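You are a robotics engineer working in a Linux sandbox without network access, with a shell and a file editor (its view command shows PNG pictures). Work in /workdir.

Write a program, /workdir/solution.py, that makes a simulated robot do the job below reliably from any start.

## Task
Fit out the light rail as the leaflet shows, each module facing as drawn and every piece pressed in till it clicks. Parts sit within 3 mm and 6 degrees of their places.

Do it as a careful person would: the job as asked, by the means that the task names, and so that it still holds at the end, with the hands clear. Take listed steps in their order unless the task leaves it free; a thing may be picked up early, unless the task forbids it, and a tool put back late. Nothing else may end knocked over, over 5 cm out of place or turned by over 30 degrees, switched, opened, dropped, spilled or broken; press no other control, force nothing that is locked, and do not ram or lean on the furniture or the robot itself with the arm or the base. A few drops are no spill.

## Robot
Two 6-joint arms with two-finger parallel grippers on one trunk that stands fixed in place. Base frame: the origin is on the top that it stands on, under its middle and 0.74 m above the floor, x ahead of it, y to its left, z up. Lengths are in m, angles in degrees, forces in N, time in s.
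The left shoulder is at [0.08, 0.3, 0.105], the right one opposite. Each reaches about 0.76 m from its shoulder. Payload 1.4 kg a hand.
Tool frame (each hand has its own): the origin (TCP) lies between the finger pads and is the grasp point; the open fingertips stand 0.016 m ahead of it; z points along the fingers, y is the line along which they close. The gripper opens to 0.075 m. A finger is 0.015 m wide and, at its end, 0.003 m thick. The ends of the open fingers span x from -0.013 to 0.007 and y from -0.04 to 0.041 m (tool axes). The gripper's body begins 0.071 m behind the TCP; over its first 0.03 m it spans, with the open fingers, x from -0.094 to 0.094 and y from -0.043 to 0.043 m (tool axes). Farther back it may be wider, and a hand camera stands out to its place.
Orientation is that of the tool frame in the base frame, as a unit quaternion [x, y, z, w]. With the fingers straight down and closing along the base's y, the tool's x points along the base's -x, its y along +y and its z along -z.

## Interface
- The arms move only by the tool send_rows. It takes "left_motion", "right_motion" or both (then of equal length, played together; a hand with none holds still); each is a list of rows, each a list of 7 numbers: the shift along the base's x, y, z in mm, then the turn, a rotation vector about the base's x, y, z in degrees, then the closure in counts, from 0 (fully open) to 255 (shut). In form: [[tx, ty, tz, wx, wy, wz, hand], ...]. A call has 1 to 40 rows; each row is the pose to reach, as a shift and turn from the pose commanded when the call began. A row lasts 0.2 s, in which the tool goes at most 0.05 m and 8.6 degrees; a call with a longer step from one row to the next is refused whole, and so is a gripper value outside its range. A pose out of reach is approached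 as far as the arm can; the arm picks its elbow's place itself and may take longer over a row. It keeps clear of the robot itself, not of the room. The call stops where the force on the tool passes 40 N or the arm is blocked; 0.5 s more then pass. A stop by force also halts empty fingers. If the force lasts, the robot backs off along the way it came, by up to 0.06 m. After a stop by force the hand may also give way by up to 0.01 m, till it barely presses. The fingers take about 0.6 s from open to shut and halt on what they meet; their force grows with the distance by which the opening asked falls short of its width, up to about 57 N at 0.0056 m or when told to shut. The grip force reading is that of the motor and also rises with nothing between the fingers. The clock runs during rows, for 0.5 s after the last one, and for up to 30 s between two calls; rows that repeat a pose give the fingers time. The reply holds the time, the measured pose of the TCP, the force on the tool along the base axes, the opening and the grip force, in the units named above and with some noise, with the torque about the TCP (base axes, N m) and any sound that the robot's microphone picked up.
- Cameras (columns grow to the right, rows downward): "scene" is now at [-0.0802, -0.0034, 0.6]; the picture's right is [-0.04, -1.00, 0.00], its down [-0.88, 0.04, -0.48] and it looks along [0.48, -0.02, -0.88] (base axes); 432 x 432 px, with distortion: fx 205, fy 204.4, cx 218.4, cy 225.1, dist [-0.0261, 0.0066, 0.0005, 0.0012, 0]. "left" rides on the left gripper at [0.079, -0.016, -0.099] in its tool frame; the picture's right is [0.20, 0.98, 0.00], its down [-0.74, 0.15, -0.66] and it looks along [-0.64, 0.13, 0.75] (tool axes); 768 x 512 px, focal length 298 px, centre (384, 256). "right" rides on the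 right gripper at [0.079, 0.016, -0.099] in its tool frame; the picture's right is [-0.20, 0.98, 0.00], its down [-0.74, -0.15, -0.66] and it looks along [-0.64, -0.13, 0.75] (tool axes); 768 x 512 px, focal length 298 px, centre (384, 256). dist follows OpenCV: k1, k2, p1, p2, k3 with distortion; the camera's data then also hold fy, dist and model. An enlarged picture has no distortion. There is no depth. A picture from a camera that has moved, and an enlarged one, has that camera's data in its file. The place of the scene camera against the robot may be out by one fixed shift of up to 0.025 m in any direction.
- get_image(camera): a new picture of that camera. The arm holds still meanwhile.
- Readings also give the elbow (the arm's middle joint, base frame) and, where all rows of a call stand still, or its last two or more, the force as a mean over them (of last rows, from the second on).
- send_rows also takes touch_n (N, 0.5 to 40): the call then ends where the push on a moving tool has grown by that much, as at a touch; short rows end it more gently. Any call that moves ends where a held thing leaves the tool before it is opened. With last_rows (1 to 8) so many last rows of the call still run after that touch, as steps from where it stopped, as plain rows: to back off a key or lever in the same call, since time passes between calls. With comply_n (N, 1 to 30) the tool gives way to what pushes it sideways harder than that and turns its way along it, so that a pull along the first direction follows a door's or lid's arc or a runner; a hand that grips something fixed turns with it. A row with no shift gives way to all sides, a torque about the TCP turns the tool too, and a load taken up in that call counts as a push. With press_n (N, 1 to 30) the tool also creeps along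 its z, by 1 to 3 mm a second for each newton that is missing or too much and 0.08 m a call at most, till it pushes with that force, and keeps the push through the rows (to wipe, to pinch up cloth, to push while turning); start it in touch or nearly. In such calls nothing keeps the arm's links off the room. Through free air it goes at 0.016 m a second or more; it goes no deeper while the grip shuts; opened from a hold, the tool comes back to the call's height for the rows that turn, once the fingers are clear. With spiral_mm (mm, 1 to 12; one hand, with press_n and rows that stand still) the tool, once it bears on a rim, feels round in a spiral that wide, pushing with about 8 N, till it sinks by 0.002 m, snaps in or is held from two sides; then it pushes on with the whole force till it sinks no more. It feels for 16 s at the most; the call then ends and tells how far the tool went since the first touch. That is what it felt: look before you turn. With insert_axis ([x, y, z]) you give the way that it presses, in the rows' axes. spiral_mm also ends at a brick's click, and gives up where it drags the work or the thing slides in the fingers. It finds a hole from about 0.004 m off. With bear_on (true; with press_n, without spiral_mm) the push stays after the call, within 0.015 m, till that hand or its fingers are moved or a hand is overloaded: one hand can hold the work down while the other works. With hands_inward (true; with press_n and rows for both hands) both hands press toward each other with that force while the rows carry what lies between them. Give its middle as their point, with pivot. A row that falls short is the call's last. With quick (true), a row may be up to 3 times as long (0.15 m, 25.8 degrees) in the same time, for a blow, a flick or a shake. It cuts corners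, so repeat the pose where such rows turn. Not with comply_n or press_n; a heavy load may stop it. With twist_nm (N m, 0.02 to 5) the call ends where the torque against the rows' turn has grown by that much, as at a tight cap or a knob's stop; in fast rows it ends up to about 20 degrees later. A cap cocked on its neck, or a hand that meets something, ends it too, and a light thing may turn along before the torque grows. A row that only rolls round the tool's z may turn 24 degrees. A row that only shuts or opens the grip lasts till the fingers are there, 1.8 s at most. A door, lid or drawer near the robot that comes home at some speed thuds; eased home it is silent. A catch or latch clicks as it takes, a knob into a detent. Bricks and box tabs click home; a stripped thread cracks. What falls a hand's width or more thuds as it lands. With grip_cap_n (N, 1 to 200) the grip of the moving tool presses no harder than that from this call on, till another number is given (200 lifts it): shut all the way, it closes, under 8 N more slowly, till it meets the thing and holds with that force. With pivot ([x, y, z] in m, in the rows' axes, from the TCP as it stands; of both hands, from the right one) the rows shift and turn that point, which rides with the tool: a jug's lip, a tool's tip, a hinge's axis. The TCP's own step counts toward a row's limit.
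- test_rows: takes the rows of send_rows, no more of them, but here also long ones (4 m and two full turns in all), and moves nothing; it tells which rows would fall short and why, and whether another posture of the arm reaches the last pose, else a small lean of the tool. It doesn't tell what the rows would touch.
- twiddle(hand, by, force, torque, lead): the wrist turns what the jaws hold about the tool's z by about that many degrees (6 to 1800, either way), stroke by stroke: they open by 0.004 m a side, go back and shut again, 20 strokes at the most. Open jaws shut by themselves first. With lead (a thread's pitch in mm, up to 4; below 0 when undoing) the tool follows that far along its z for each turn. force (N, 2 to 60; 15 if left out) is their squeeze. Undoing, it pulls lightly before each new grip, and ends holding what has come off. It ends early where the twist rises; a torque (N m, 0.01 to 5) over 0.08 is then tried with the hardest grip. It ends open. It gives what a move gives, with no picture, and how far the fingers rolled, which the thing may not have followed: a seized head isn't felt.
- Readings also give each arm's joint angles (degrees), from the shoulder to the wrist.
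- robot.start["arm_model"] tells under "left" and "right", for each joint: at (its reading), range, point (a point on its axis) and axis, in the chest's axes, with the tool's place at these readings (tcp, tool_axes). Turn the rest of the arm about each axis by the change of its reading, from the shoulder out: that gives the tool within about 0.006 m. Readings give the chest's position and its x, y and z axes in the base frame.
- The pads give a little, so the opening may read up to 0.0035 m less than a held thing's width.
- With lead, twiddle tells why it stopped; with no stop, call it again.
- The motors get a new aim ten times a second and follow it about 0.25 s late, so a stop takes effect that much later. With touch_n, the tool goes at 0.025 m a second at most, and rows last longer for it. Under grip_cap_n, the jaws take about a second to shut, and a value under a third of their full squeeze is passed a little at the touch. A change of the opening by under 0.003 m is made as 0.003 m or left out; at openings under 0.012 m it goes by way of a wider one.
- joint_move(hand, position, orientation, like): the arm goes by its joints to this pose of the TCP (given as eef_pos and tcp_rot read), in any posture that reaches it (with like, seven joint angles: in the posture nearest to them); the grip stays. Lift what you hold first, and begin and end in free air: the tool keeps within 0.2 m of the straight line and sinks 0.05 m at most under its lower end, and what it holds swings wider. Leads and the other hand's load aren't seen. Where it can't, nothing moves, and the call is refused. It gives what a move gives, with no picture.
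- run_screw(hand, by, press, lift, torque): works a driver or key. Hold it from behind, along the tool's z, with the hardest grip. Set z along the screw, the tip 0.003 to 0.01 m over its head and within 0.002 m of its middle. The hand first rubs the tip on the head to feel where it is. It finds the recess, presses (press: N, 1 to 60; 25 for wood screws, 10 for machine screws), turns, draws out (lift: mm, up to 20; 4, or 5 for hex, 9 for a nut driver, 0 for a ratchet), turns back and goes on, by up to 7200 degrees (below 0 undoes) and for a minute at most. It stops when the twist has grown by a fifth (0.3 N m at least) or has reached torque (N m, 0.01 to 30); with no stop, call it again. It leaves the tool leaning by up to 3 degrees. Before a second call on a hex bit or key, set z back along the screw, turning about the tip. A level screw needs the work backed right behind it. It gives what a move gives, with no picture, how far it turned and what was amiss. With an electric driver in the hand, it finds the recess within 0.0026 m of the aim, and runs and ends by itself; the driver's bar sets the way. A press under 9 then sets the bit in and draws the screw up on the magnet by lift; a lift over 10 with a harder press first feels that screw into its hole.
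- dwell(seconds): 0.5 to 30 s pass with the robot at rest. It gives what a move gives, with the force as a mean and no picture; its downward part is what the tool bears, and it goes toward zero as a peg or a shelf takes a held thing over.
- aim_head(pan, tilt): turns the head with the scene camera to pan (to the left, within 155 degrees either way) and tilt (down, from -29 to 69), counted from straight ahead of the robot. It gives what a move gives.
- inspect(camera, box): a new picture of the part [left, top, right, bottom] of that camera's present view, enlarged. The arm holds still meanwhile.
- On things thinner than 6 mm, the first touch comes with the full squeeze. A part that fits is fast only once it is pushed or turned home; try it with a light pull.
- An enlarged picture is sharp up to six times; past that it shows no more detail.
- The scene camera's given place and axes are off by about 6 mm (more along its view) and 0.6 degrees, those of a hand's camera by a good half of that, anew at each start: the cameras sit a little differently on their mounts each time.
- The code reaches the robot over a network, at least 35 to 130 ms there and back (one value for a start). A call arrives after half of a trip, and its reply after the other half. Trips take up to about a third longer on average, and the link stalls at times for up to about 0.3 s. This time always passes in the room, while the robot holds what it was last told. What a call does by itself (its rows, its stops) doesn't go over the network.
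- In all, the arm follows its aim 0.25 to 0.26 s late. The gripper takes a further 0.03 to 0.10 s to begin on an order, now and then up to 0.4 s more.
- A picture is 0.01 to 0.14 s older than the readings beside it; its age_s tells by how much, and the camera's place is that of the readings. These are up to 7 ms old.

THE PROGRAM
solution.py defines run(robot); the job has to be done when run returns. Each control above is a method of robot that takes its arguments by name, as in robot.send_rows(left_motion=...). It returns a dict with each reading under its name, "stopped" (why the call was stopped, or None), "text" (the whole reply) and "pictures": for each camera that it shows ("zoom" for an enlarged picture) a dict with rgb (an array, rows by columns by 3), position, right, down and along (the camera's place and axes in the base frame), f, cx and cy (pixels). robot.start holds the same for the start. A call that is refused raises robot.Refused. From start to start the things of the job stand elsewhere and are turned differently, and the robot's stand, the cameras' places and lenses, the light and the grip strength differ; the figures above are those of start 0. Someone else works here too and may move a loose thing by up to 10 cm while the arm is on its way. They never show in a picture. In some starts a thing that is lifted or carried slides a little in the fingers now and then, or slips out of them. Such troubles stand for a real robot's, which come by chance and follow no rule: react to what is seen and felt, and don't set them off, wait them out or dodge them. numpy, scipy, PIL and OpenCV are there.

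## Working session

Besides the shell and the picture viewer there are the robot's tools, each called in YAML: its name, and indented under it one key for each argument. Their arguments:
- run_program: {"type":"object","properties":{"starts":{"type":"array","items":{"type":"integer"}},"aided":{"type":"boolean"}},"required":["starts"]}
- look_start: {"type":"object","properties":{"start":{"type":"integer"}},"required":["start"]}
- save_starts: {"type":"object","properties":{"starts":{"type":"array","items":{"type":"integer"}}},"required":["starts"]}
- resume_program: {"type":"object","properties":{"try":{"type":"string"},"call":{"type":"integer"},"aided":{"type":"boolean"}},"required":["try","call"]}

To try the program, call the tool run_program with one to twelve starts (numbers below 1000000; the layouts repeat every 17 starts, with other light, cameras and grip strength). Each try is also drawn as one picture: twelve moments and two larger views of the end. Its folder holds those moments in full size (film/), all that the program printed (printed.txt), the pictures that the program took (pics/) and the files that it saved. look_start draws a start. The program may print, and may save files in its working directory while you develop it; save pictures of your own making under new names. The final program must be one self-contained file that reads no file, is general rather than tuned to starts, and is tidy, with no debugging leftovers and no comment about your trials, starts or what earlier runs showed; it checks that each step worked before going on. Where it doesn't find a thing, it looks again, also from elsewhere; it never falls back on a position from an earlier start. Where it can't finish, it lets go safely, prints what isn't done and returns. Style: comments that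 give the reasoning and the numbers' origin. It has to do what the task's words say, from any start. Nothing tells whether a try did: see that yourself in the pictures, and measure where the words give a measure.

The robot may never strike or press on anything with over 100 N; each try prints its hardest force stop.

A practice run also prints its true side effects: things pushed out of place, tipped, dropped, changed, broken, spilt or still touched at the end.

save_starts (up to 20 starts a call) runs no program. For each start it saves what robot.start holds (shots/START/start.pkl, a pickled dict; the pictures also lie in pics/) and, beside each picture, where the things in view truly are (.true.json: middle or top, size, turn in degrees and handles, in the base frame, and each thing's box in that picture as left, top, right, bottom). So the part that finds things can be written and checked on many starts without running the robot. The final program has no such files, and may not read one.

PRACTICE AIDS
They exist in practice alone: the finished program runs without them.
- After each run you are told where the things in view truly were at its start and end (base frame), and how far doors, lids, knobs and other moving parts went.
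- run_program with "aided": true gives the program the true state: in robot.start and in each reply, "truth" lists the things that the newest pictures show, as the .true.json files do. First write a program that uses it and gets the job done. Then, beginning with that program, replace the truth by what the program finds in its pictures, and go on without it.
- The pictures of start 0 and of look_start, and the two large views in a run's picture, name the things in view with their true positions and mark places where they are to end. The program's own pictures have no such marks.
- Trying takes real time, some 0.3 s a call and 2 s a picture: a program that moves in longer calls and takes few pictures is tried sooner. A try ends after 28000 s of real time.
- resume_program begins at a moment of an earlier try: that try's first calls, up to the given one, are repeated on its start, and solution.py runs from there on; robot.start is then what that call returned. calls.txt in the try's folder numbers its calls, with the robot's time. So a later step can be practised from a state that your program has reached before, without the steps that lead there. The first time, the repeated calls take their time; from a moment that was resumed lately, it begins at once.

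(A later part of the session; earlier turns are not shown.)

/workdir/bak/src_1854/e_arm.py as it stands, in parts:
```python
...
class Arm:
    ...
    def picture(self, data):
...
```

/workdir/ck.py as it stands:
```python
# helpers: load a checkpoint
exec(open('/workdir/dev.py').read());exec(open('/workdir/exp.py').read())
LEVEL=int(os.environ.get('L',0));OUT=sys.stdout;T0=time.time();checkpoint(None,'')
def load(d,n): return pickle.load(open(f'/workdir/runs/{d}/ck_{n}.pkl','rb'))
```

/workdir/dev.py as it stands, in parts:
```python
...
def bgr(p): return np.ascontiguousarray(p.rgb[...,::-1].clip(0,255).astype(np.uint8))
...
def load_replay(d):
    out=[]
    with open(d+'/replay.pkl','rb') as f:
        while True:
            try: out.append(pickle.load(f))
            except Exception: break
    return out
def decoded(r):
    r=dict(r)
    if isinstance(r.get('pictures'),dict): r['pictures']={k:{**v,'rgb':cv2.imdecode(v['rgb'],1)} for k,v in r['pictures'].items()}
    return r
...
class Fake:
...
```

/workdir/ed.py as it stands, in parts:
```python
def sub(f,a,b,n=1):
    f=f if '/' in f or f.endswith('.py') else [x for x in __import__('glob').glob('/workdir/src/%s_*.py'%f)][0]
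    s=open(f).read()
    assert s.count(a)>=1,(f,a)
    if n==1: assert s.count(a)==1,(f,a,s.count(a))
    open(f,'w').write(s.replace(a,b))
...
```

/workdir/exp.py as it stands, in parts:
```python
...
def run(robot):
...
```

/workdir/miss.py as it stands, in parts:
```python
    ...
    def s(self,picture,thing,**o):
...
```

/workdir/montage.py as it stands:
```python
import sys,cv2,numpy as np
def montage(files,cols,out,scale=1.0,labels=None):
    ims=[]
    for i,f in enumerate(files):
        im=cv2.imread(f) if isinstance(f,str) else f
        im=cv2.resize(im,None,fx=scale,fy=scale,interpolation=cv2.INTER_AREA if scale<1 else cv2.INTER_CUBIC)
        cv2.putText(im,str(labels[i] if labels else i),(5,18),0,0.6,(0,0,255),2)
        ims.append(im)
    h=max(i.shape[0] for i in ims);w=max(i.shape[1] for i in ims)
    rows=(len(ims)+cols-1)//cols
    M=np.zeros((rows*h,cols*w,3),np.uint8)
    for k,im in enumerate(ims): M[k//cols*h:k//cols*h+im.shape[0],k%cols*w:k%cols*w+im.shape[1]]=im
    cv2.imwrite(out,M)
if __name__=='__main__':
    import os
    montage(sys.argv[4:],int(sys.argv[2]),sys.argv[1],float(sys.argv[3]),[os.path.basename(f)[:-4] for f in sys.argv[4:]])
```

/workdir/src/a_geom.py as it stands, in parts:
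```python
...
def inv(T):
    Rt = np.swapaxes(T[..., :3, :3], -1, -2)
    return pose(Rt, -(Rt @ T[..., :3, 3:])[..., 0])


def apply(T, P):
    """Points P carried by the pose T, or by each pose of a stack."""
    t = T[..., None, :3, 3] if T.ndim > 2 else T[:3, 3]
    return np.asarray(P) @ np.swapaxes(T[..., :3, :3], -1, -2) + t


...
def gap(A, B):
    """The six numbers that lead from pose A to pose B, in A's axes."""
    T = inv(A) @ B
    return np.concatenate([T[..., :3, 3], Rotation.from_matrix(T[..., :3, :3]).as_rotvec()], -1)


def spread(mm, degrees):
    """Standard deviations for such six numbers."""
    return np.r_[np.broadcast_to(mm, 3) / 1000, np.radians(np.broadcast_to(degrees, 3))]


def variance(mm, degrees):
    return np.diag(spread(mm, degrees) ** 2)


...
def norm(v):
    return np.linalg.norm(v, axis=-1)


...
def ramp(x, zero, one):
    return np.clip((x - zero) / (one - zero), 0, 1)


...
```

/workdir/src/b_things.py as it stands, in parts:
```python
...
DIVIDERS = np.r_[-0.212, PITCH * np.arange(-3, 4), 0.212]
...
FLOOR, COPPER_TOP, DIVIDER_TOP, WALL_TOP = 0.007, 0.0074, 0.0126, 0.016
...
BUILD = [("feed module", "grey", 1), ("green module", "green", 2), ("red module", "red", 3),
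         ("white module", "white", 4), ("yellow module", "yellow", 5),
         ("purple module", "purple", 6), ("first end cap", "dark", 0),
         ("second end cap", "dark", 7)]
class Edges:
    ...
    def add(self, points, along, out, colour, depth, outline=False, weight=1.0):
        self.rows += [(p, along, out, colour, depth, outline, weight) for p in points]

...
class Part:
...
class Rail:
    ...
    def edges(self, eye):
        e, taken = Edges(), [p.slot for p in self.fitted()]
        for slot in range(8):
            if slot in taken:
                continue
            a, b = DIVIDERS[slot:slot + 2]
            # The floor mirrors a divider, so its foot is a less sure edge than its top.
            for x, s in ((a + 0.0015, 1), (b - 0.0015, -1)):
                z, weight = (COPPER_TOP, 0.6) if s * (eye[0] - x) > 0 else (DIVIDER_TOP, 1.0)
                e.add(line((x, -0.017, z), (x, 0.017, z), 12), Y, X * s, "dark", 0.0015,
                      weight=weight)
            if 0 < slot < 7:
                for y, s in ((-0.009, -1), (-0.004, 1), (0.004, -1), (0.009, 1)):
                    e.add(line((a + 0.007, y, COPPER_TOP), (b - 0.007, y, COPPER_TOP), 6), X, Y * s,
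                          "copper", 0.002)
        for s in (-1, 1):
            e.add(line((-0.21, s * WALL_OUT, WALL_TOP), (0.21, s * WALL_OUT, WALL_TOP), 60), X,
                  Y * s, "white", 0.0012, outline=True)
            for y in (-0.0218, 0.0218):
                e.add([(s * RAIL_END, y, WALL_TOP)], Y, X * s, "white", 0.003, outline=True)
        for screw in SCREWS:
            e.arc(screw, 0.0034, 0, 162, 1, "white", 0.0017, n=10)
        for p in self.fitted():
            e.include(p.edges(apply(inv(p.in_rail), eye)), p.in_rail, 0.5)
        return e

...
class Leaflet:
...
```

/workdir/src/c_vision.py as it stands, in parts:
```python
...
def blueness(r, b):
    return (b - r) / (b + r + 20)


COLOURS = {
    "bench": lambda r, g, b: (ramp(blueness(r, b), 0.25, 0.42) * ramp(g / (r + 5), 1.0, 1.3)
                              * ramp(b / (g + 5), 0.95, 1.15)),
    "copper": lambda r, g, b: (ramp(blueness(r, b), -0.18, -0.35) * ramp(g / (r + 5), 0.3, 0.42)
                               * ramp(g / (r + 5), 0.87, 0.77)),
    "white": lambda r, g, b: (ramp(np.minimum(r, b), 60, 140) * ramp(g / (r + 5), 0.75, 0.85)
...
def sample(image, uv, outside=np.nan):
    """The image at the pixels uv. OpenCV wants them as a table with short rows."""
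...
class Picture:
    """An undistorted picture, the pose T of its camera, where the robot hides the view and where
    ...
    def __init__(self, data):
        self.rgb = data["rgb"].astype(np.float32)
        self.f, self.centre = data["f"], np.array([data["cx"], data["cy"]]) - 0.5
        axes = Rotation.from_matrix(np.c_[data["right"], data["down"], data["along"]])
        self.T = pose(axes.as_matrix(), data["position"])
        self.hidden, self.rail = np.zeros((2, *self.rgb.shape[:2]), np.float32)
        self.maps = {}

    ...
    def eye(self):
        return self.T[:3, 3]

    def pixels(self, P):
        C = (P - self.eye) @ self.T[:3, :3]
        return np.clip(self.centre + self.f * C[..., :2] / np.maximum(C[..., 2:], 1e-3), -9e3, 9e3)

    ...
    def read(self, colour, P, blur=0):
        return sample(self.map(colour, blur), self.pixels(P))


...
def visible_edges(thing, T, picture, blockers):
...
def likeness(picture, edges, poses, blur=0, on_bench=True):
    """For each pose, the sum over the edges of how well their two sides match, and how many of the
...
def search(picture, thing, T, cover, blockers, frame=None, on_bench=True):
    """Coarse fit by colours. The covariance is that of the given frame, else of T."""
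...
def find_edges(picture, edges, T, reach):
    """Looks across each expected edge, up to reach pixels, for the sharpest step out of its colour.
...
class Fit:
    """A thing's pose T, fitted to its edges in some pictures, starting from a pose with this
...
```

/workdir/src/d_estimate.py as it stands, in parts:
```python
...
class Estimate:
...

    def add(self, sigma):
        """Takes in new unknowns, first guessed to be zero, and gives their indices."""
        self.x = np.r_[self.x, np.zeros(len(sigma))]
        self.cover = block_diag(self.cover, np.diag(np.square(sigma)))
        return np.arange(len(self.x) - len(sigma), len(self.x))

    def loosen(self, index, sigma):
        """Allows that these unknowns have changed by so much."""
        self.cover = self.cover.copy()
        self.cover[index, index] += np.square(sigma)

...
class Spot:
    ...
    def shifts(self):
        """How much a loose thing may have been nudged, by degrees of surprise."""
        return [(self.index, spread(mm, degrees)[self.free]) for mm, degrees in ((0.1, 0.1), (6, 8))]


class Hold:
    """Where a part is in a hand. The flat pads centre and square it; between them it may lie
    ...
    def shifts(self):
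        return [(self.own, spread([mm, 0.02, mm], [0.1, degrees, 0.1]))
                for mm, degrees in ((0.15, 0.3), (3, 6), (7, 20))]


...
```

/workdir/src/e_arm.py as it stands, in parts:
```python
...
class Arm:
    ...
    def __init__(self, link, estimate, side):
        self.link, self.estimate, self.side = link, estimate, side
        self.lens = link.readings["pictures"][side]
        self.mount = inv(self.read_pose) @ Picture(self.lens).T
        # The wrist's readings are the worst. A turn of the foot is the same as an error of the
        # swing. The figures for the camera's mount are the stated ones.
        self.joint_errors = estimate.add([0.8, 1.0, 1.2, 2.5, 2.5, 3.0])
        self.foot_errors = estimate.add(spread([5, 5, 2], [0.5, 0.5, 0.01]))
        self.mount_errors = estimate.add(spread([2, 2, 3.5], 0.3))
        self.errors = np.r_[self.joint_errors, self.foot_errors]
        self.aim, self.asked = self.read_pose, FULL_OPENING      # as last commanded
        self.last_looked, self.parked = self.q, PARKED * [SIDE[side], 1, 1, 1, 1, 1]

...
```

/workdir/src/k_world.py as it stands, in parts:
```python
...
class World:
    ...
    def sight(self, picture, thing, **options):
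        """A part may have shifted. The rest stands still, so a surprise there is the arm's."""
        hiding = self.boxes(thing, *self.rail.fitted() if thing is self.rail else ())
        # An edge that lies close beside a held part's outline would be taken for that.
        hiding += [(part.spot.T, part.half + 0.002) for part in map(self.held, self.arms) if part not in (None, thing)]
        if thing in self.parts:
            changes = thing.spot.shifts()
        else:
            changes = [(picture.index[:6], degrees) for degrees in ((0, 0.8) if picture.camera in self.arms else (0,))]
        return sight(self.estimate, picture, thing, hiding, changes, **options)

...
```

View /workdir/v/f54a.png

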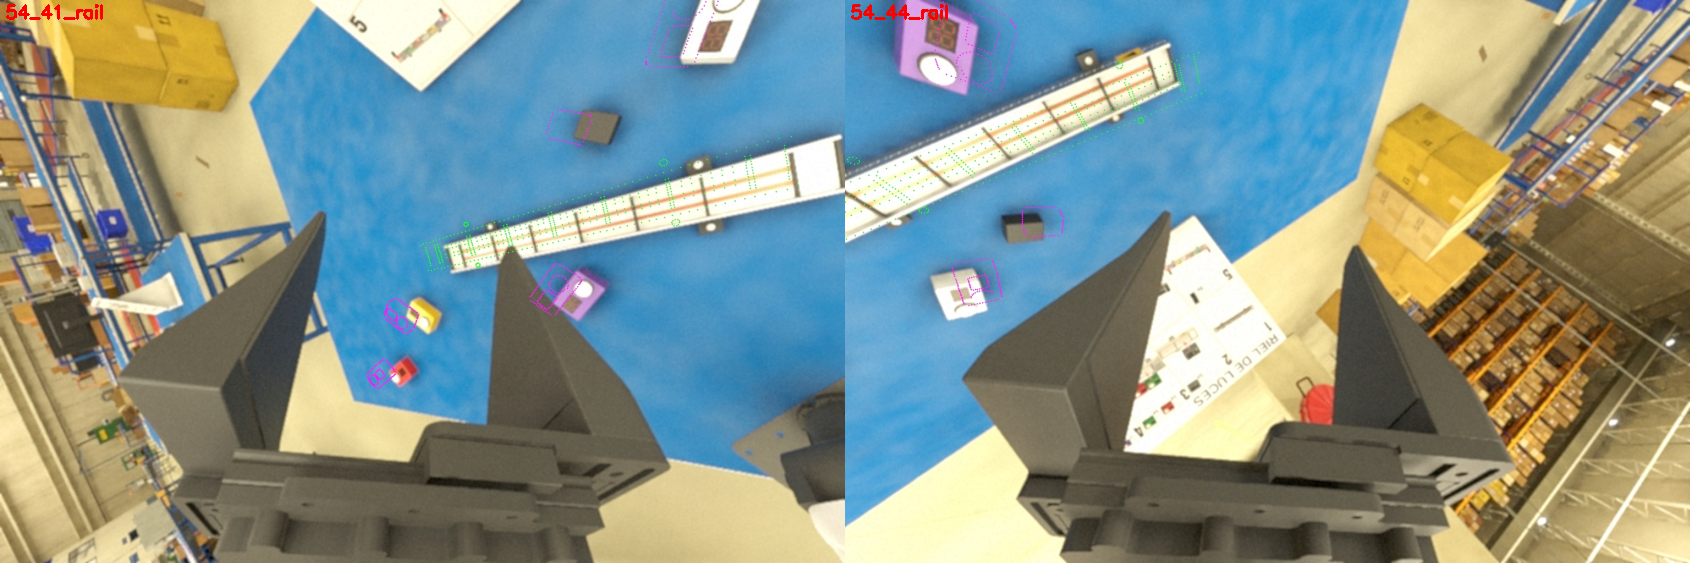

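```bash
cd /workdir; export OMP_NUM_THREADS=1; cat miss.py; cat > t54.py <<'EOF'
exec(open('/workdir/ck.py').read())
d,call=sys.argv[1],int(sys.argv[2])
_F=Fit.__init__;fits=[]
def F(self,pictures,thing,T,cover,blockers,frame=None,reaches=(6,4,2.5,1.5)):
    _F(self,pictures,thing,T,cover,blockers,frame,reaches)
    if CALLS[0]==call: fits.append((copy.copy(pictures[0]),thing,self,blockers))
Fit.__init__=F
sys.stdout=open('/dev/null','w')
try: run(Fake(d,call+1))
except Diverged: pass
sys.stdout=sys.__stdout__
p,thing,f,bl=fits[0]
e=visible_edges(thing,f.T,p,bl);uv,ac,iv,fd=find_edges(p,e,f.T,1.5)
for c in set(e['colour']):
    for o in (0,1):
        k=(e['colour']==c)&iv&(e['outline']==o)
        if k.any(): print(c,o,k.sum(),fd[k].sum())
u=p.pixels(apply(f.T,e['at']));x0,y0=np.maximum(u[iv].min(0)-10,0).astype(int);x1,y1=(u[iv].max(0)+10).astype(int);k=4
im=cv2.resize(bgr(p)[y0:y1,x0:x1],None,fx=k,fy=k,interpolation=cv2.INTER_CUBIC);raw=im.copy()
for a,b,c in zip(u,iv,fd):
    if b: cv2.circle(im,tuple(((a-[x0,y0]+.5)*k).astype(int).tolist()),2,(0,200,0) if c else (255,0,255),-1)
cv2.imwrite('v/%s.png'%sys.argv[3],np.vstack([raw,im]))
for name,P in (('copper+',[(x,0.0065,COPPER_TOP) for x in np.arange(-.155,.16,.062)]),('copper-',[(x,-0.0065,COPPER_TOP) for x in np.arange(-.155,.16,.062)]),('div',[(x,0.014,0.011) for x in DIVIDERS]),('floor',[(x,0.014,FLOOR) for x in np.arange(-.155,.16,.062)])):
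    print(name,sample(p.rgb,p.pixels(apply(f.T,np.array(P)))).round().tolist())
EOF
python t54.py runs/030_start54 41 f54b
```

```text
# python miss.py out RUN:CK:CALL:name ... : shows found (green) / missed (red) edges of a thing after its sight
exec(open('/workdir/ck.py').read())
ims=[]
old=World.sight
for spec in sys.argv[2:]:
    d,ck,call,name=spec.split(':');d=glob.glob(f'/workdir/runs/{d}')[0];fake=Fake(d,int(call)+1);got=[]
    def s(self,picture,thing,**o):
        r=old(self,picture,thing,**o)
        if fake.k==int(call) and thing.name.startswith(name) and not got:
            T=thing.spot.T;e=visible_edges(thing,T,picture,self.boxes(thing,*self.rail.fitted() if thing is self.rail else ()))
            uv,across,in_view,found=find_edges(picture,e,T,1.5);P=picture.pixels(apply(T,e['at']))
            lo=np.maximum(P[in_view].min(0)-15,0).astype(int);hi=(P[in_view].max(0)+15).astype(int);im=bgr(picture)[lo[1]:hi[1],lo[0]:hi[0]]
            k=440/max(im.shape[:2]);im=cv2.resize(im,None,fx=k,fy=k,interpolation=cv2.INTER_CUBIC)
            for p,v,f in zip(P,in_view,found):
                if v: cv2.circle(im,tuple(((p-lo+.5)*k-.5).round().astype(int).tolist()),2,(0,255,0) if f else (255,255,0),-1)
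            got.append(im)
        return r
    World.sight=s
    try:
        if ck=='-': run(fake)
        else:
            w=pickle.load(open(f'{d}/ck_{ck}.pkl','rb'));w.link.robot=Recorder(fake);w.link.robot.n=fake.k=int(ck);go_on(w)
    except Diverged as e: pass
    if got: f='/tmp/%s_%s.png'%(d[-2:],call);cv2.imwrite(f,got[0]);ims.append(f)
os.system('python /workdir/montage.py /workdir/v/%s.png 3 1 '%sys.argv[1]+' '.join(ims))
dark 0 190 31
copper 0 130 96
white 0 33 20
white 1 114 106
copper+ [[244.0, 198.0, 118.0], [227.0, 147.0, 94.0], [235.0, 165.0, 116.0], [236.0, 202.0, 144.0], [155.0, 121.0, 85.0], [240.0, 196.0, 143.0]]
copper- [[245.0, 196.0, 119.0], [225.0, 144.0, 90.0], [229.0, 157.0, 104.0], [240.0, 204.0, 143.0], [242.0, 214.0, 158.0], [237.0, 186.0, 133.0]]
div [[114.0, 105.0, 80.0], [150.0, 140.0, 118.0], [121.0, 113.0, 89.0], [215.0, 204.0, 176.0], [255.0, 255.0, 231.0], [255.0, 255.0, 245.0], [254.0, 253.0, 243.0], [81.0, 88.0, 95.0], [44.0, 125.0, 182.0]]
floor [[255.0, 255.0, 255.0], [255.0, 255.0, 235.0], [255.0, 255.0, 229.0], [255.0, 255.0, 245.0], [73.0, 66.0, 50.0], [255.0, 254.0, 220.0]]
```

View /workdir/v/f54b.png

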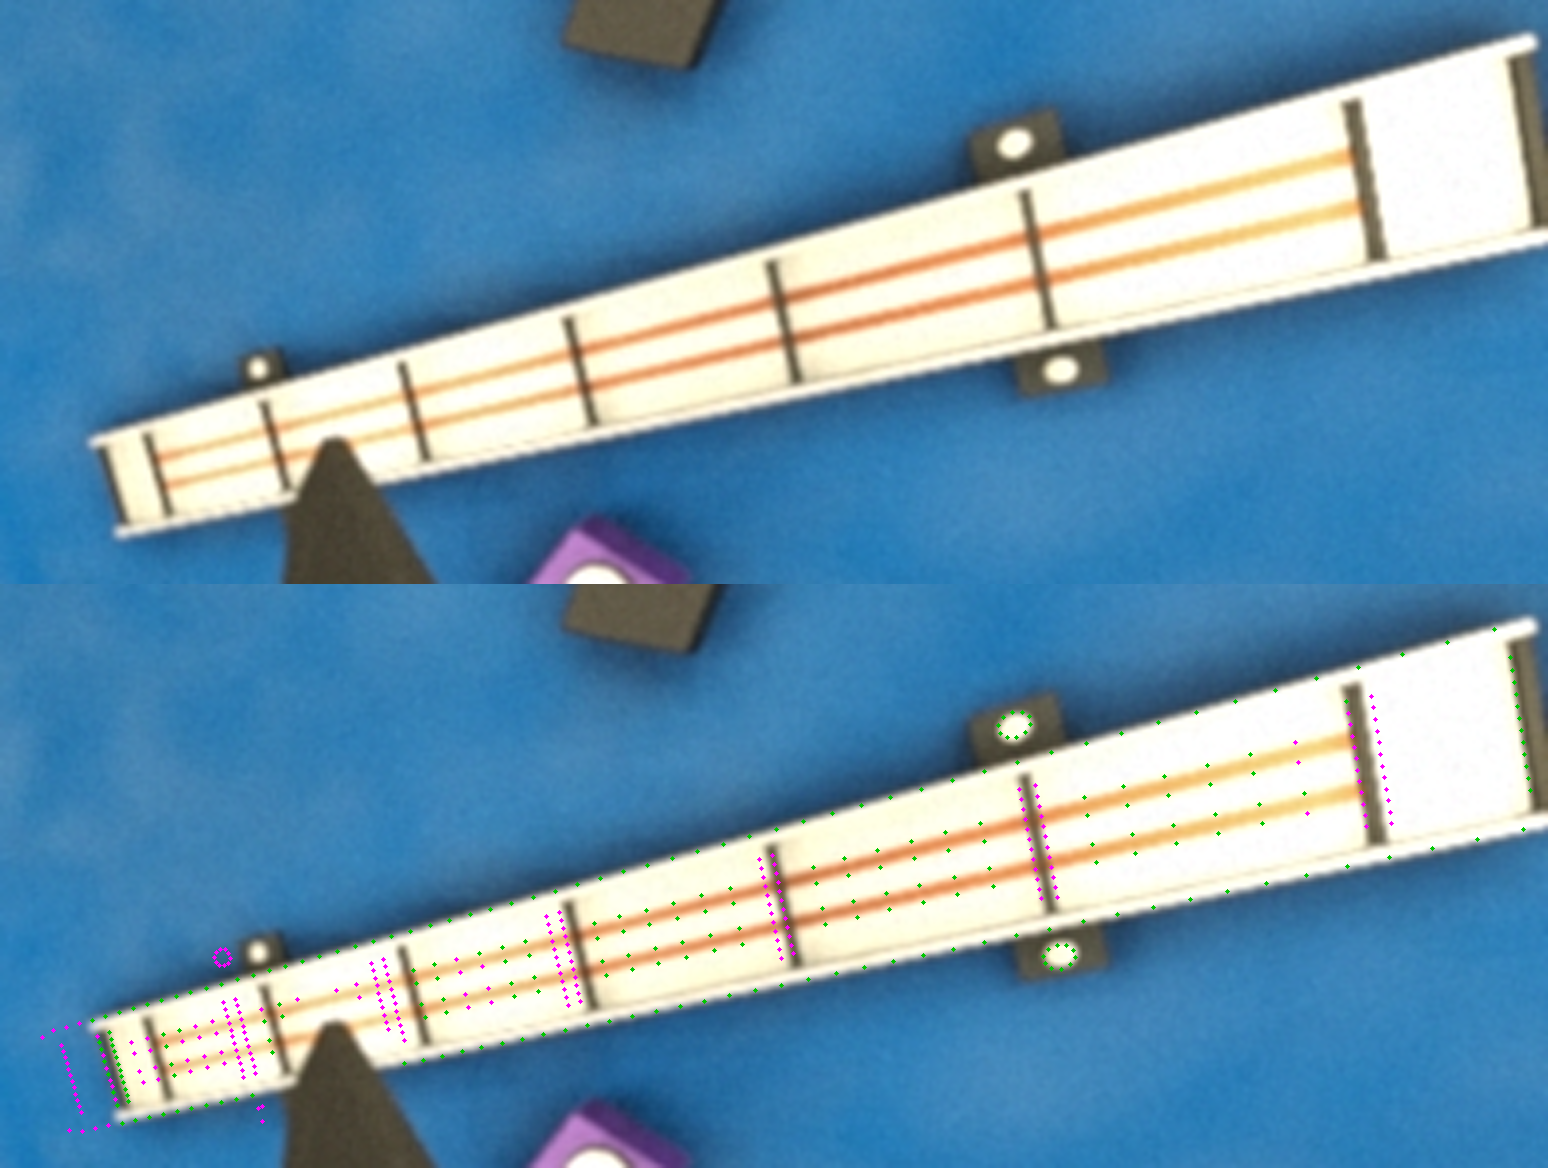

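```bash
cd /workdir; export OMP_NUM_THREADS=1; cat > expo.py <<'EOF'
exec(open('/workdir/dev.py').read())
for d in sorted(glob.glob('runs/02[89]_*')+glob.glob('runs/030_*')):
    L=load_replay(d);out={}
    for k,(name,a,r) in enumerate(L[:260]):
        if name in('get_image','inspect') and 'pictures' in r and (k%2==0 or a['camera']=='scene'):
            rgb=cv2.imdecode(list(r['pictures'].values())[0]['rgb'] if name=='get_image' and 0 else r['pictures']['zoom' if name=='inspect' else a['camera']]['rgb'],1)[::6,::6].astype(np.float32)
            m=COLOURS['bench'](*cv2.split(rgb))>0.8
            if m.mean()>0.05: out.setdefault(a['camera']+('z' if name=='inspect' and a['camera']!='scene' else ''),[]).append(np.median(rgb[m],0))
    print(d[-2:],' '.join('%s %s b%d-%d'%(c[:5]+c[5:][-1:],np.median(v,0).astype(int).tolist(),*np.percentile(np.array(v)[:,2],[5,95])) for c,v in sorted(out.items()) if c[-1]!='z'))
EOF
python expo.py
```

```text
40 left [41, 97, 144] b141-159 right [36, 92, 139] b128-155 scene [34, 86, 132] b128-142
41 left [39, 96, 146] b139-151 right [46, 115, 177] b162-196 scene [40, 104, 161] b148-166
42 left [35, 98, 147] b133-159 right [30, 83, 127] b123-133 scene [38, 96, 143] b133-150
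43 left [32, 90, 139] b125-151 right [30, 86, 133] b132-144 scene [32, 91, 143] b132-149
44 left [35, 85, 129] b127-147 right [35, 90, 131] b119-146 scene [42, 97, 143] b140-155
45 left [34, 87, 133] b116-142 right [37, 97, 147] b139-160 scene [33, 86, 136] b124-147
46 left [32, 85, 132] b118-146 right [41, 99, 150] b136-168 scene [42, 101, 154] b148-162
47 left [35, 93, 139] b121-148 right [39, 100, 152] b143-162 scene [34, 90, 137] b130-145
48 left [35, 94, 148] b134-161 right [44, 112, 172] b156-175 scene [31, 81, 128] b125-133
49 left [32, 88, 130] b119-148 right [42, 99, 146] b143-155 scene [37, 100, 153] b144-160
50 left [34, 89, 136] b120-146 right [41, 114, 174] b158-174 scene [37, 96, 142] b134-149
51 left [40, 102, 156] b140-167 right [33, 94, 145] b136-157 scene [39, 105, 162] b128-176
52 left [41, 104, 153] b153-155 right [39, 104, 159] b147-170 scene [50, 118, 165] b145-165
53 left [33, 88, 141] b128-165 right [35, 96, 155] b143-167 scene [37, 96, 151] b147-154
54 left [39, 117, 173] b158-191 right [43, 111, 165] b164-167 scene [23, 76, 128] b127-174
55 left [33, 82, 125] b116-135 right [36, 90, 135] b122-144 scene [30, 78, 118] b109-123
56 left [38, 96, 146] b135-159 right [43, 115, 171] b171-171 scene [37, 94, 143] b139-151
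60 left [40, 109, 165] b151-178 right [42, 107, 162] b162-162 scene [38, 105, 167] b155-174
```

```bash
cd /workdir; export OMP_NUM_THREADS=1; ls runs/030_start52 runs/030_start52/film; head -20 runs/030_start52/log.txt | cut -c1-200; sed -n 40,80p dev.py; cat tplan.py
```

```text
runs/030_start52:
calls.txt
ck_141.pkl
ck_80.pkl
fail_34_yellow.jpg
film
film.png
log.txt
pics
printed.txt
replay.pkl
solution.py

runs/030_start52/film:
00_0s.png
01_13s.png
02_35s.png
03_46s.png
04_59s.png
05_81s.png
06_94s.png
07_116s.png
08_134s.png
09_149s.png
10_177s.png
11_194s.png
sight rail True 0.73 366 moved [0.07 1.09 -0.55 | -0.60 0.07 -0.15] sig [4.00 3.00 4.00 | 1.00 0.70 0.70]
sight leaflet True 0.78 74 moved [-5.01 -1.99 0.06 | -0.81 0.02 0.35] sig [4.50 4.75 2.86 | 0.40 0.40 0.42]
sight yellow module False 1.0 136 moved [-0.65 -0.09 -3.19 | 0.35 -2.40 0.28] sig [3.00 3.00 3.00 | 3.00 3.00 3.00]
sight yellow module False 1.0 136 moved [-0.65 -0.09 -3.19 | 0.35 -2.40 0.28] sig [3.00 3.00 3.00 | 3.00 3.00 3.00]
  unseen yellow module 34
sight feed module True 0.75 106 moved [-0.70 -1.10 -0.08 | -0.75 -2.14 0.69] sig [3.00 3.00 3.00 | 3.00 3.00 3.00]
sight feed module False 0.75 106 moved [-0.70 -1.10 -0.08 | -0.75 -2.14 0.69] sig [3.00 3.00 3.00 | 3.00 3.00 3.00]
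fingers 1.0 [1.11 2.28 4.62 | -0.08 0.26 0.11]
calibrate left leaflet [ 50.  -8.  68.  80.   0. 105.] False [np.float64(0.0), np.float64(-0.7), np.float64(-0.4), np.float64(0.6), np.float64(0.2), np.float64(0.4)]
fingers 1.0 [1.22 -2.13 -2.87 | 0.68 0.10 -0.21]
sight rail True 0.71 286 moved [-1.35 5.50 -2.43 | 0.54 0.58 0.75] sig [5.53 7.54 7.16 | 1.08 1.27 0.97]
sight rail False 0.69 280 moved [-1.35 5.50 -2.44 | 0.57 0.57 0.75] sig [10.47 12.95 12.63 | 1.67 2.38 1.73]
arrow {0: np.float32(0.84023637)}
== survey call 80 clock 149 real 99
  @call 80
feed module: no grasp leads to its seat
  @call 85
feed module: no grasp leads to its seat
  @call 87
feed module: no grasp leads to its seat
    """start truth of layout k (dict name -> list of things)"""
    return pickle.load(open('/workdir/truths.pkl','rb'))[k%17]

def survey_data(k,hands=True):
    """replays the recorded survey of layout k: world, head tiles, hand pictures"""
    d=glob.glob(f'/workdir/runs/0[12][90]_start{k+17}')[0]
    w=World(Fake(d));H=[]
    for a in w.arms: a.send(a.steps([[a.q[0],-8,68,85,0,0],[50*SIDE[a.side],-8,68,85,0,0]]))
    P=[w.masked(p) for p in w.head.sweep()]
    def views():
        for a in w.arms:
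            s=SIDE[a.side]
            for sw,ro in ((90,90),(45,90),(0,90),(-45,90),(-45,0),(0,0),(45,0),(45,-90),(0,-90),(50,0)):
                a.send(a.steps([[sw*s,-8,68,85,0,ro*s]]))
                if sw!=50: yield a,w.masked(a.look(),a)
    return w,P,views()

def true_world(k,seed=0):
    """a world filled from the truth of layout k"""
    w,P,V=survey_data(k);R,L,bench,_=pickle.load(open('/workdir/lay.pkl','rb'))[k]
    tr=truth(k);tl=[t for t in tr if 'leaf' in t['name']]
    w.leaflet.spot=Spot(w.estimate,flat(*tl[0]['centre'][:2],tl[0]['yaw']) if tl else L)
    w.rail.spot=Spot(w.estimate,R@pose(turn(2,0 if k in (0,1,7) else 180)))
    w.bench=(smoothed(ramp(bench,0.3,0.7),0.1)>0.4).astype(np.float32)
    caps=[t for t in tr if 'cap' in t['name']]
    for part in w.parts:
        t=caps.pop() if part.is_cap else [t for t in tr if t['name'].split()[0]==part.name.split()[0]][0]
        part.spot=Spot(w.estimate,part.resting(ON_END[0],*t['centre'][:2],t['yaw']) if part.is_cap else part.resting(UPRIGHT,*t['centre'][:2],t['yaw']))
    return w
exec(open('/workdir/dev.py').read())
LEVEL=int(os.environ.get('L',1))
for k in map(int,sys.argv[1:] or range(17)):
    w=true_world(k);t0=time.time();res=[];Q={a.side:a.parked for a in w.arms}
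    for part in w.parts:
        s=part.name[:3]+':'
        for n in range(6):
            pl=Planner(w,part);m=pl.plan()
            if m is None:
                s+='NONE(take %.1f seat %.1f)'%(pl.checked(part.spot.T@pl.grasps.poses,1.5).min(),pl.seat_costs().min());break
            side=m.arm.side;a=inverse(side,hover(part.spot.T@m.grasp));b=inverse(side,hover(m.goal@m.grasp,m.seats))
            room=Room(w,m.arm,part)
            if room.route(Q[side],a,m.opening) is None or room.route(a,b,m.opening-.016,balls(apply(inv(m.grasp),(part.half-.005)*CORNERS),.006)) is None: s+='NOROUTE'
            Q[side]=b
            tl=lambda T:np.degrees(np.arccos(-T[2,2].clip(-1,1)))*-np.sign(T[2,0])
            s+='%s%.0f/%.0f(%.1f)'%(side[0],tl(part.spot.T@m.grasp),tl(m.goal@m.grasp),m.cost)
            if m.seats: part.in_rail=part.seat();part.spot=None;break
            face=max((UPRIGHT,*ON_END,*ON_SIDE,OVERTURNED),key=lambda f:f[2]@m.goal[2,:3])
            Rz=m.goal[:3,:3]@face.T
            part.spot=Spot(w.estimate,part.resting(face,*m.goal[:2,3],np.degrees(np.arctan2(Rz[1,0]-Rz[0,1],Rz[0,0]+Rz[1,1]))))
        res.append(s)
    print(k,*res,'t%.0f'%(time.time()-t0),flush=True)
```

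look_start:
  start: 52

```text
clock: 0.0
left_eef_pos: [0.3962, 0.2953, 0.1132]
left_tcp_rot: [0.0, 1.0, -0.004, -0.01]
left_ft_force: [-0.2, -0.6, -0.5]
left_wrist_torque: [0.01, -0.03, 0.01]
left_gripper_width: 0.0749
left_grasp_force: 0.1
left_joint angles: [0.5, 25.3, 0.0, 76.5, 79.4, 89.6, 0.5]
left_elbow: [0.193, 0.2991, 0.344]
right_eef_pos: [0.3968, -0.2953, 0.1196]
right_tcp_rot: [0.001, 1.0, 0.004, -0.017]
right_ft_force: [0.4, 0.3, 0.3]
right_wrist_torque: [0.04, 0.0, -0.01]
right_gripper_width: 0.0749
right_grasp_force: 0.1
right_joint angles: [0.5, 26.3, 0.0, 73.6, 81.9, 89.5, 0.6]
right_elbow: [0.197, -0.299, 0.3418]
chest position: [0.0001, -0.0002, 0.105]
chest axes: [[1.0, 0.0, 0.0], [0.0, 1.0, 0.0], [0.0, 0.0, 1.0]]
head pan, tilt: [5.9, 53.7]
pictures: runs/031_start52/pics/000_scene.png, runs/031_start52/pics/000_right.png, runs/031_start52/pics/000_left.png
```

View /workdir/runs/030_start52/film.png

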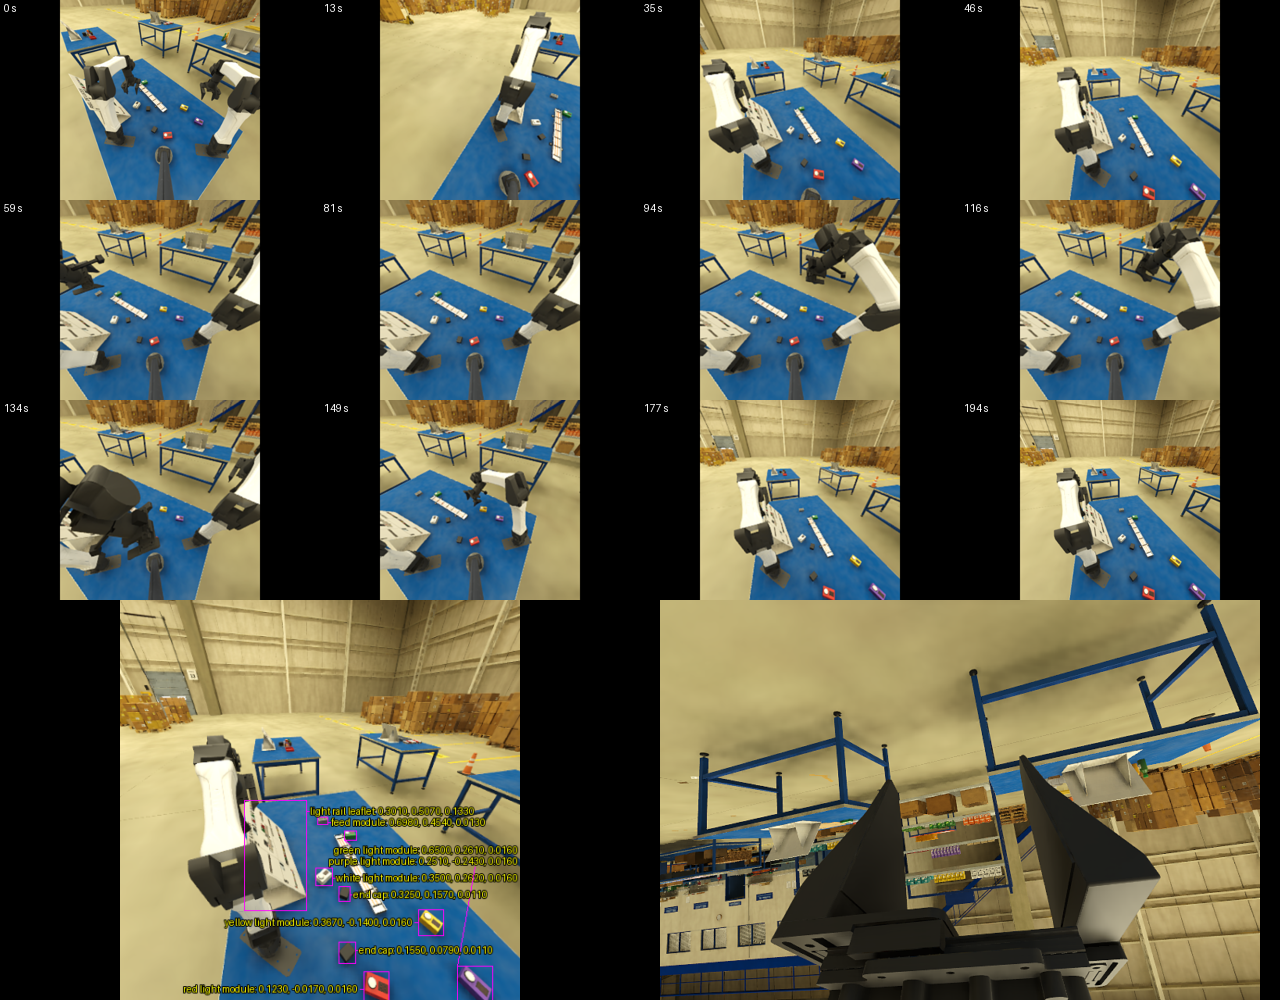

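```bash
cd /workdir; export OMP_NUM_THREADS=1; cp -r src bak/src_2200; cat ed.py; cat > /tmp/e1.py <<'EOF'
exec(open('/workdir/ed.py').read())
sub('c','''        self.rgb = data["rgb"].astype(np.float32)
''','''        rgb = data["rgb"].astype(np.float32)
        # Exposures differ by a quarter either way, so the bench's blue is brought to its usual 150.
        few = rgb[::6, ::6]
        blues = np.r_[few[COLOURS["bench"](*cv2.split(few)) > 0.8][:, 2], [150] * 200]
        self.rgb = rgb * np.float32(np.clip(150 / np.percentile(blues, 60), 0.8, 1.25))
''')
sub('c','''    "drab":''','''    "shade": lambda r, g, b: ramp(np.maximum(r, g), 190, 60) * ramp(abs(blueness(r, b)), 0.42, 0.25),
    "drab":''')
sub('b','''Y, X * s, "dark", 0.0015,''','''Y, X * s, "shade", 0.0015,''')
sub('d','''    def add(self, sigma):
        """Takes in new unknowns, first guessed to be zero, and gives their indices."""
        self.x = np.r_[self.x, np.zeros(len(sigma))]
''','''    def add(self, sigma, guess=0):
        """Takes in new unknowns and gives their indices."""
        self.x = np.r_[self.x, guess + np.zeros(len(sigma))]
''')
sub('e','''        # The wrist's readings are the worst. A turn of the foot is the same as an error of the
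        # swing. The figures for the camera's mount are the stated ones.
        self.joint_errors = estimate.add([0.8, 1.0, 1.2, 2.5, 2.5, 3.0])
        self.foot_errors = estimate.add(spread([5, 5, 2], [0.5, 0.5, 0.01]))
''','''        # The wrist's readings are the worst. The first guesses are the give of the arm under its
        # own weight, measured by sightings of the bench. A turn of the foot is the same as an
        # error of the swing. The figures for the camera's mount are the stated ones.
        self.joint_errors = estimate.add([0.8, 1.0, 1.2, 2.5, 2.5, 3.0], [0, 0.6, 0, 0.5, 0, 0])
        self.foot_errors = estimate.add(spread([5, 5, 2.5], [0.6, 0.6, 0.01]), spread([0, 0, -3], [-0.2, -0.9, 0]))
''')
sub('k','''        """A part may have shifted. The rest stands still, so a surprise there is the arm's."""''','''        """A surprise may be due to a part's having shifted, and else to the arm's errors."""''')
sub('k','''        if thing in self.parts:
            changes = thing.spot.shifts()
        else:
            changes = [(picture.index[:6], degrees) for degrees in ((0, 0.8) if picture.camera in self.arms else (0,))]
''','''        changes = thing.spot.shifts() if thing in self.parts else [(thing.spot.index, 0)]
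        if picture.camera in self.arms and isinstance(thing.spot, Spot):
            index, sigma = changes[-1]
            changes.append((np.r_[index, picture.camera.joint_errors], np.r_[sigma + 0 * index, [0.8] * 6]))
''')
EOF
python /tmp/e1.py; python t54.py runs/030_start54 41 f54c;  L=1 python rp.py runs/030_start54 - x 200 2>&1 | grep -v "^press\|^miss\|^take" | cut -c1-200 | head -50
```

```text
def sub(f,a,b,n=1):
    f=f if '/' in f or f.endswith('.py') else [x for x in __import__('glob').glob('/workdir/src/%s_*.py'%f)][0]
    s=open(f).read()
    assert s.count(a)>=1,(f,a)
    if n==1: assert s.count(a)==1,(f,a,s.count(a))
    open(f,'w').write(s.replace(a,b))
def between(f,a,b,new):
    f=[x for x in __import__('glob').glob('/workdir/src/%s_*.py'%f)][0]
    s=open(f).read()
    assert s.count(a)==1,(f,a,s.count(a))
    i=s.index(a);j=s.index(b,i+1) if b else len(s)
    open(f,'w').write(s[:i]+new+s[j:])
diverged call 39 aim_headTraceback (most recent call last):
  File "/workdir/t54.py", line 12, in <module>
    p,thing,f,bl=fits[0]
                 ~~~~^^^
IndexError: list index out of range
```

```bash
cd /workdir; export OMP_NUM_THREADS=1; mkdir -p cases; cat > casedump.py <<'EOF'
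# SRC=... python casedump.py RUN : stores all sightings of a replayed run for vision regression
exec(open('/workdir/ck.py').read())
d=sys.argv[1];rec=[];_s0=sight;_P=Picture.__init__
def P(self,data): _P(self,data);self.call=CALLS[0]
Picture.__init__=P
def sight(estimate,picture,thing,blockers,changes,frame=np.eye(4),guess=None,cover=None):
    model=lambda x: inv(picture.model(x))@thing.spot.model(x)@frame
    index=np.unique(np.r_[picture.index,thing.spot.index]);trial=copy.copy(estimate);trial.loosen(*changes[0])
    doubt=2*trial.doubt(model,index)+variance(0.7,0.3) if cover is None else cover
    cam=picture.model(estimate.x);T=thing.spot.T if guess is None else guess
    r=_s0(estimate,picture,thing,blockers,changes,frame,guess,cover)
    rec.append(dict(call=picture.call,name=thing.name,held=isinstance(thing.spot,Hold),fitted={p.name:p.in_rail for p in getattr(thing,'parts',[]) if p.in_rail is not None},
        hidden=np.packbits(picture.hidden>0),rail=np.packbits(picture.rail>0),cam=cam,T=T,doubt=doubt,frame=frame,blockers=blockers,ok=r,post=cam@inv(picture.model(estimate.x))@thing.spot.T,hand=isinstance(picture.camera,Arm)))
    return r
sys.stdout=open('/dev/null','w');OUT=sys.stdout
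try: run(Fake(d))
except Diverged as e: pass
pickle.dump((d,rec),open('/workdir/cases/%s.pkl'%d.split('start')[-1],'wb'))
sys.stderr.write('%s %d %d\n'%(d,len(rec),CALLS[0]))
EOF
cat > caseeval.py <<'EOF'
# python caseeval.py tag starts... : refits stored sightings with the present code
exec(open('/workdir/ck.py').read())
def cases(n,step=1):
    d,rec=pickle.load(open(f'/workdir/cases/{n}.pkl','rb'));L=load_replay(d);parts=[Part(*e) for e in BUILD]
    for c in rec[::step]:
        name,a,r=L[c['call']];r=decoded(r);p=Picture(r['pictures']['zoom' if name=='inspect' else a['camera']]);p.T=c['cam']
        for k in('hidden','rail'): setattr(p,k,np.unpackbits(c[k])[:p.hidden.size].reshape(p.hidden.shape).astype(np.float32))
        for q in parts: q.in_rail=c['fitted'].get(q.name);q.spot=Hold.__new__(Hold) if c['held'] else None
        thing={'rail':Rail(parts),'leaflet':Leaflet(),**{q.name:q for q in parts}}[c['name']]
        yield c,p,thing
if __name__=='__main__':
  out=[]
  for n in sys.argv[2:]:
    for c,p,thing in cases(n):
        T,doubt,frame,bl=c['T'],c['doubt'],c['frame'],c['blockers']
        if likeness(p,visible_edges(thing,T,p,bl),T[None])[1][0]<12: continue
        if thing.name!='rail' and c['ok']: T=c['post']
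        found=T if np.diag(doubt)[:3].max()<0.0016**2 else search(p,thing,T,doubt,bl,T@frame,not c['held'])
        f=Fit([p],thing,found,np.diag(np.diag(doubt)),bl,found@frame)
        kind=('held ' if c['held'] else 'hand ' if c['hand'] else 'head ')+(thing.colour or thing.name)
        out.append((n,c['call'],kind,c['ok'],f.share,f.count,norm(gap(c['post']@frame,f.T@frame)[:3])*1000))
  pickle.dump(out,open('/tmp/ev_%s.pkl'%sys.argv[1],'wb'))
EOF
cat > casecmp.py <<'EOF'
import pickle,sys,numpy as np,glob
R=[{r[:3]:r for f in glob.glob(f'/tmp/ev_{t}_*.pkl') for r in pickle.load(open(f,'rb'))} for t in sys.argv[1:3]]
keys=sorted(set(R[0])&set(R[1]))
for kind in sorted({k[2] for k in keys}):
    s=''
    for r in R:
        a=np.array([r[k][3:] for k in keys if k[2]==kind],float);ok=a[:,0]>0
        s+=' | share %.2f p5 %.2f <.6:%d cnt %d err %.2f'%(a[:,1].mean(),np.percentile(a[:,1],5),(a[:,1]<.6).sum(),a[:,2].mean(),np.percentile(a[ok,3],90) if ok.any() else 0)
    print('%-13s n%4d'%(kind,len(a)),s)
print('worse',[(k,round(R[0][k][4],2),round(R[1][k][4],2)) for k in keys if R[1][k][4]<min(0.7,R[0][k][4]-0.1) and R[0][k][3]][:25])
print('low',[(k[0],k[1],k[2][:9],round(R[1][k][4],2)) for k in keys if R[1][k][4]<0.66][:int(sys.argv[3]) if sys.argv[3:] else 0])
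EOF
cat > ev.sh <<'EOF'
#!/bin/sh
# ev.sh tag : evaluates all cases on two cores
export OMP_NUM_THREADS=1; cd /workdir; set -- $1 $(ls cases | sed 's/.pkl//'); t=$1; shift; a=""; b=""; for n in "$@"; do c="$a $n"; a=$b; b=$c; done
python caseeval.py ${t}_a $a & python caseeval.py ${t}_b $b; wait
EOF
chmod +x ev.sh
(for s in 46 47 48 49 50 51; do SRC=bak/src_2130 python casedump.py runs/029_start$s; done) & (for s in 52 53 54 55 56 60; do SRC=bak/src_2200 python casedump.py runs/030_start$s; done); wait
```

```text
runs/030_start52 56 141
runs/029_start46 191 415
runs/030_start53 188 433
runs/029_start47 229 516
runs/029_start48 160 391
runs/030_start54 126 338
runs/029_start49 187 432
runs/030_start55 196 457
runs/029_start50 183 414
runs/030_start56 186 389
runs/029_start51 210 503
runs/030_start60 189 432
```

```bash
cd /workdir; time SRC=bak/src_2200 ./ev.sh old; ./ev.sh new; python casecmp.py old new 60
```

```text
hand dark     n 220  | share 0.96 p5 0.81 <.6:2 cnt 48 err 0.65 | share 0.96 p5 0.81 <.6:2 cnt 48 err 0.67
hand green    n  54  | share 0.92 p5 0.80 <.6:2 cnt 121 err 0.15 | share 0.92 p5 0.80 <.6:2 cnt 121 err 0.15
hand grey     n  76  | share 0.96 p5 0.85 <.6:0 cnt 122 err 0.33 | share 0.96 p5 0.86 <.6:0 cnt 122 err 0.29
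hand leaflet  n   4  | share 0.95 p5 0.89 <.6:0 cnt 49 err 4.48 | share 0.95 p5 0.89 <.6:0 cnt 49 err 4.50
hand purple   n  62  | share 0.93 p5 0.76 <.6:0 cnt 119 err 0.21 | share 0.93 p5 0.76 <.6:0 cnt 120 err 0.23
hand rail     n 543  | share 0.89 p5 0.72 <.6:2 cnt 172 err 0.35 | share 0.90 p5 0.74 <.6:0 cnt 174 err 0.36
hand red      n  85  | share 0.64 p5 0.06 <.6:31 cnt 85 err 0.18 | share 0.64 p5 0.06 <.6:31 cnt 86 err 0.18
hand white    n  45  | share 0.95 p5 0.89 <.6:1 cnt 108 err 0.23 | share 0.95 p5 0.89 <.6:1 cnt 108 err 0.23
hand yellow   n  76  | share 0.94 p5 0.81 <.6:1 cnt 124 err 0.16 | share 0.94 p5 0.81 <.6:1 cnt 124 err 0.16
head dark     n  23  | share 0.98 p5 0.89 <.6:0 cnt 52 err 1.85 | share 0.97 p5 0.87 <.6:0 cnt 52 err 1.83
head green    n  11  | share 0.98 p5 0.96 <.6:0 cnt 132 err 4.61 | share 0.98 p5 0.96 <.6:0 cnt 132 err 4.62
head grey     n  40  | share 0.98 p5 0.98 <.6:0 cnt 90 err 1.79 | share 0.99 p5 0.99 <.6:0 cnt 91 err 1.81
head leaflet  n  38  | share 0.83 p5 0.20 <.6:4 cnt 49 err 9.94 | share 0.83 p5 0.21 <.6:4 cnt 49 err 10.03
head purple   n  11  | share 0.99 p5 0.96 <.6:0 cnt 134 err 4.07 | share 0.99 p5 0.96 <.6:0 cnt 134 err 4.04
head rail     n  12  | share 0.94 p5 0.70 <.6:0 cnt 462 err 3.10 | share 0.95 p5 0.73 <.6:0 cnt 465 err 2.77
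head red      n  40  | share 0.96 p5 0.95 <.6:0 cnt 127 err 3.17 | share 0.96 p5 0.95 <.6:0 cnt 127 err 3.16
head white    n  11  | share 1.00 p5 1.00 <.6:0 cnt 120 err 1.91 | share 1.00 p5 1.00 <.6:0 cnt 120 err 1.91
head yellow   n  11  | share 0.97 p5 0.91 <.6:0 cnt 129 err 3.90 | share 0.97 p5 0.91 <.6:0 cnt 129 err 3.92
held dark     n 189  | share 0.97 p5 0.85 <.6:0 cnt 27 err 0.79 | share 0.98 p5 0.85 <.6:0 cnt 27 err 0.81
held green    n  87  | share 0.90 p5 0.77 <.6:0 cnt 93 err 0.38 | share 0.91 p5 0.77 <.6:0 cnt 94 err 0.37
held grey     n  89  | share 0.96 p5 0.69 <.6:0 cnt 78 err 0.56 | share 0.96 p5 0.69 <.6:0 cnt 78 err 0.56
held purple   n  69  | share 0.93 p5 0.83 <.6:0 cnt 94 err 0.47 | share 0.93 p5 0.83 <.6:0 cnt 93 err 0.47
held red      n  72  | share 0.85 p5 0.64 <.6:1 cnt 85 err 0.47 | share 0.85 p5 0.63 <.6:1 cnt 86 err 0.41
held white    n  65  | share 0.98 p5 0.91 <.6:0 cnt 60 err 0.99 | share 0.98 p5 0.91 <.6:0 cnt 60 err 0.99
held yellow   n  86  | share 0.93 p5 0.84 <.6:0 cnt 93 err 0.41 | share 0.93 p5 0.84 <.6:0 cnt 93 err 0.41
worse []
low [('46', 65, 'hand dark', np.float64(0.0)), ('47', 82, 'held grey', np.float64(0.65)), ('47', 87, 'held grey', np.float64(0.66)), ('47', 90, 'held grey', np.float64(0.65)), ('47', 130, 'hand whit', np.float64(0.0)), ('50', 79, 'hand yell', np.float64(0.0)), ('51', 184, 'hand red', np.float64(0.0)), ('52', 18, 'head leaf', np.float64(0.46)), ('52', 22, 'head leaf', np.float64(0.21)), ('53', 121, 'hand gree', np.float64(0.0)), ('53', 384, 'hand dark', np.float64(0.47)), ('54', 132, 'hand red', np.float64(0.22)), ('54', 141, 'hand red', np.float64(0.12)), ('54', 149, 'hand red', np.float64(0.15)), ('54', 157, 'hand red', np.float64(0.13)), ('54', 165, 'hand red', np.float64(0.24)), ('54', 175, 'hand red', np.float64(0.24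)), ('54', 185, 'hand red', np.float64(0.23)), ('54', 195, 'hand red', np.float64(0.0)), ('54', 203, 'hand red', np.float64(0.0)), ('54', 211, 'hand red', np.float64(0.18)), ('54', 214, 'hand red', np.float64(0.06)), ('54', 220, 'hand red', np.float64(0.1)), ('54', 228, 'hand red', np.float64(0.07)), ('54', 238, 'hand red', np.float64(0.0)), ('54', 246, 'hand red', np.float64(0.06)), ('54', 252, 'hand red', np.float64(0.06)), ('54', 258, 'hand red', np.float64(0.1)), ('54', 264, 'hand red', np.float64(0.1)), ('54', 270, 'hand red', np.float64(0.09)), ('54', 276, 'hand red', np.float64(0.1)), ('54', 282, 'hand red', np.float64(0.09)), ('54', 288, 'hand red', np.float64(0.09)), ('54', 294, 'hand red', np.float64(0.11)), ('54', 300, 'hand red', np.float64(0.09)), ('54', 306, 'hand red', np.float64(0.11)), ('54', 312, 'hand red', np.float64(0.1)), ('54', 318, 'hand red', np.float64(0.1)), ('54', 324, 'hand red', np.float64(0.12)), ('54', 330, 'hand red', np.float64(0.11)), ('54', 336, 'hand red', np.float64(0.09)), ('56', 108, 'hand gree', np.float64(0.0)), ('56', 343, 'hand dark', np.float64(0.64)), ('56', 347, 'hand dark', np.float64(0.63)), ('60', 8, 'head leaf', np.float64(0.19)), ('60', 20, 'head leaf', np.float64(0.17)), ('60', 150, 'held red', np.float64(0.65)), ('60', 152, 'held red', np.float64(0.65)), ('60', 154, 'held red', np.float64(0.64)), ('60', 162, 'held red', np.float64(0.52)), ('60', 165, 'held red', np.float64(0.63)), ('60', 167, 'held red', np.float64(0.61)), ('60', 170, 'held red', np.float64(0.66)), ('60', 174, 'held red', np.float64(0.65)), ('60', 177, 'held red', np.float64(0.6))]
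real	1m38.810s
user	2m38.791s
sys	0m10.079s
```

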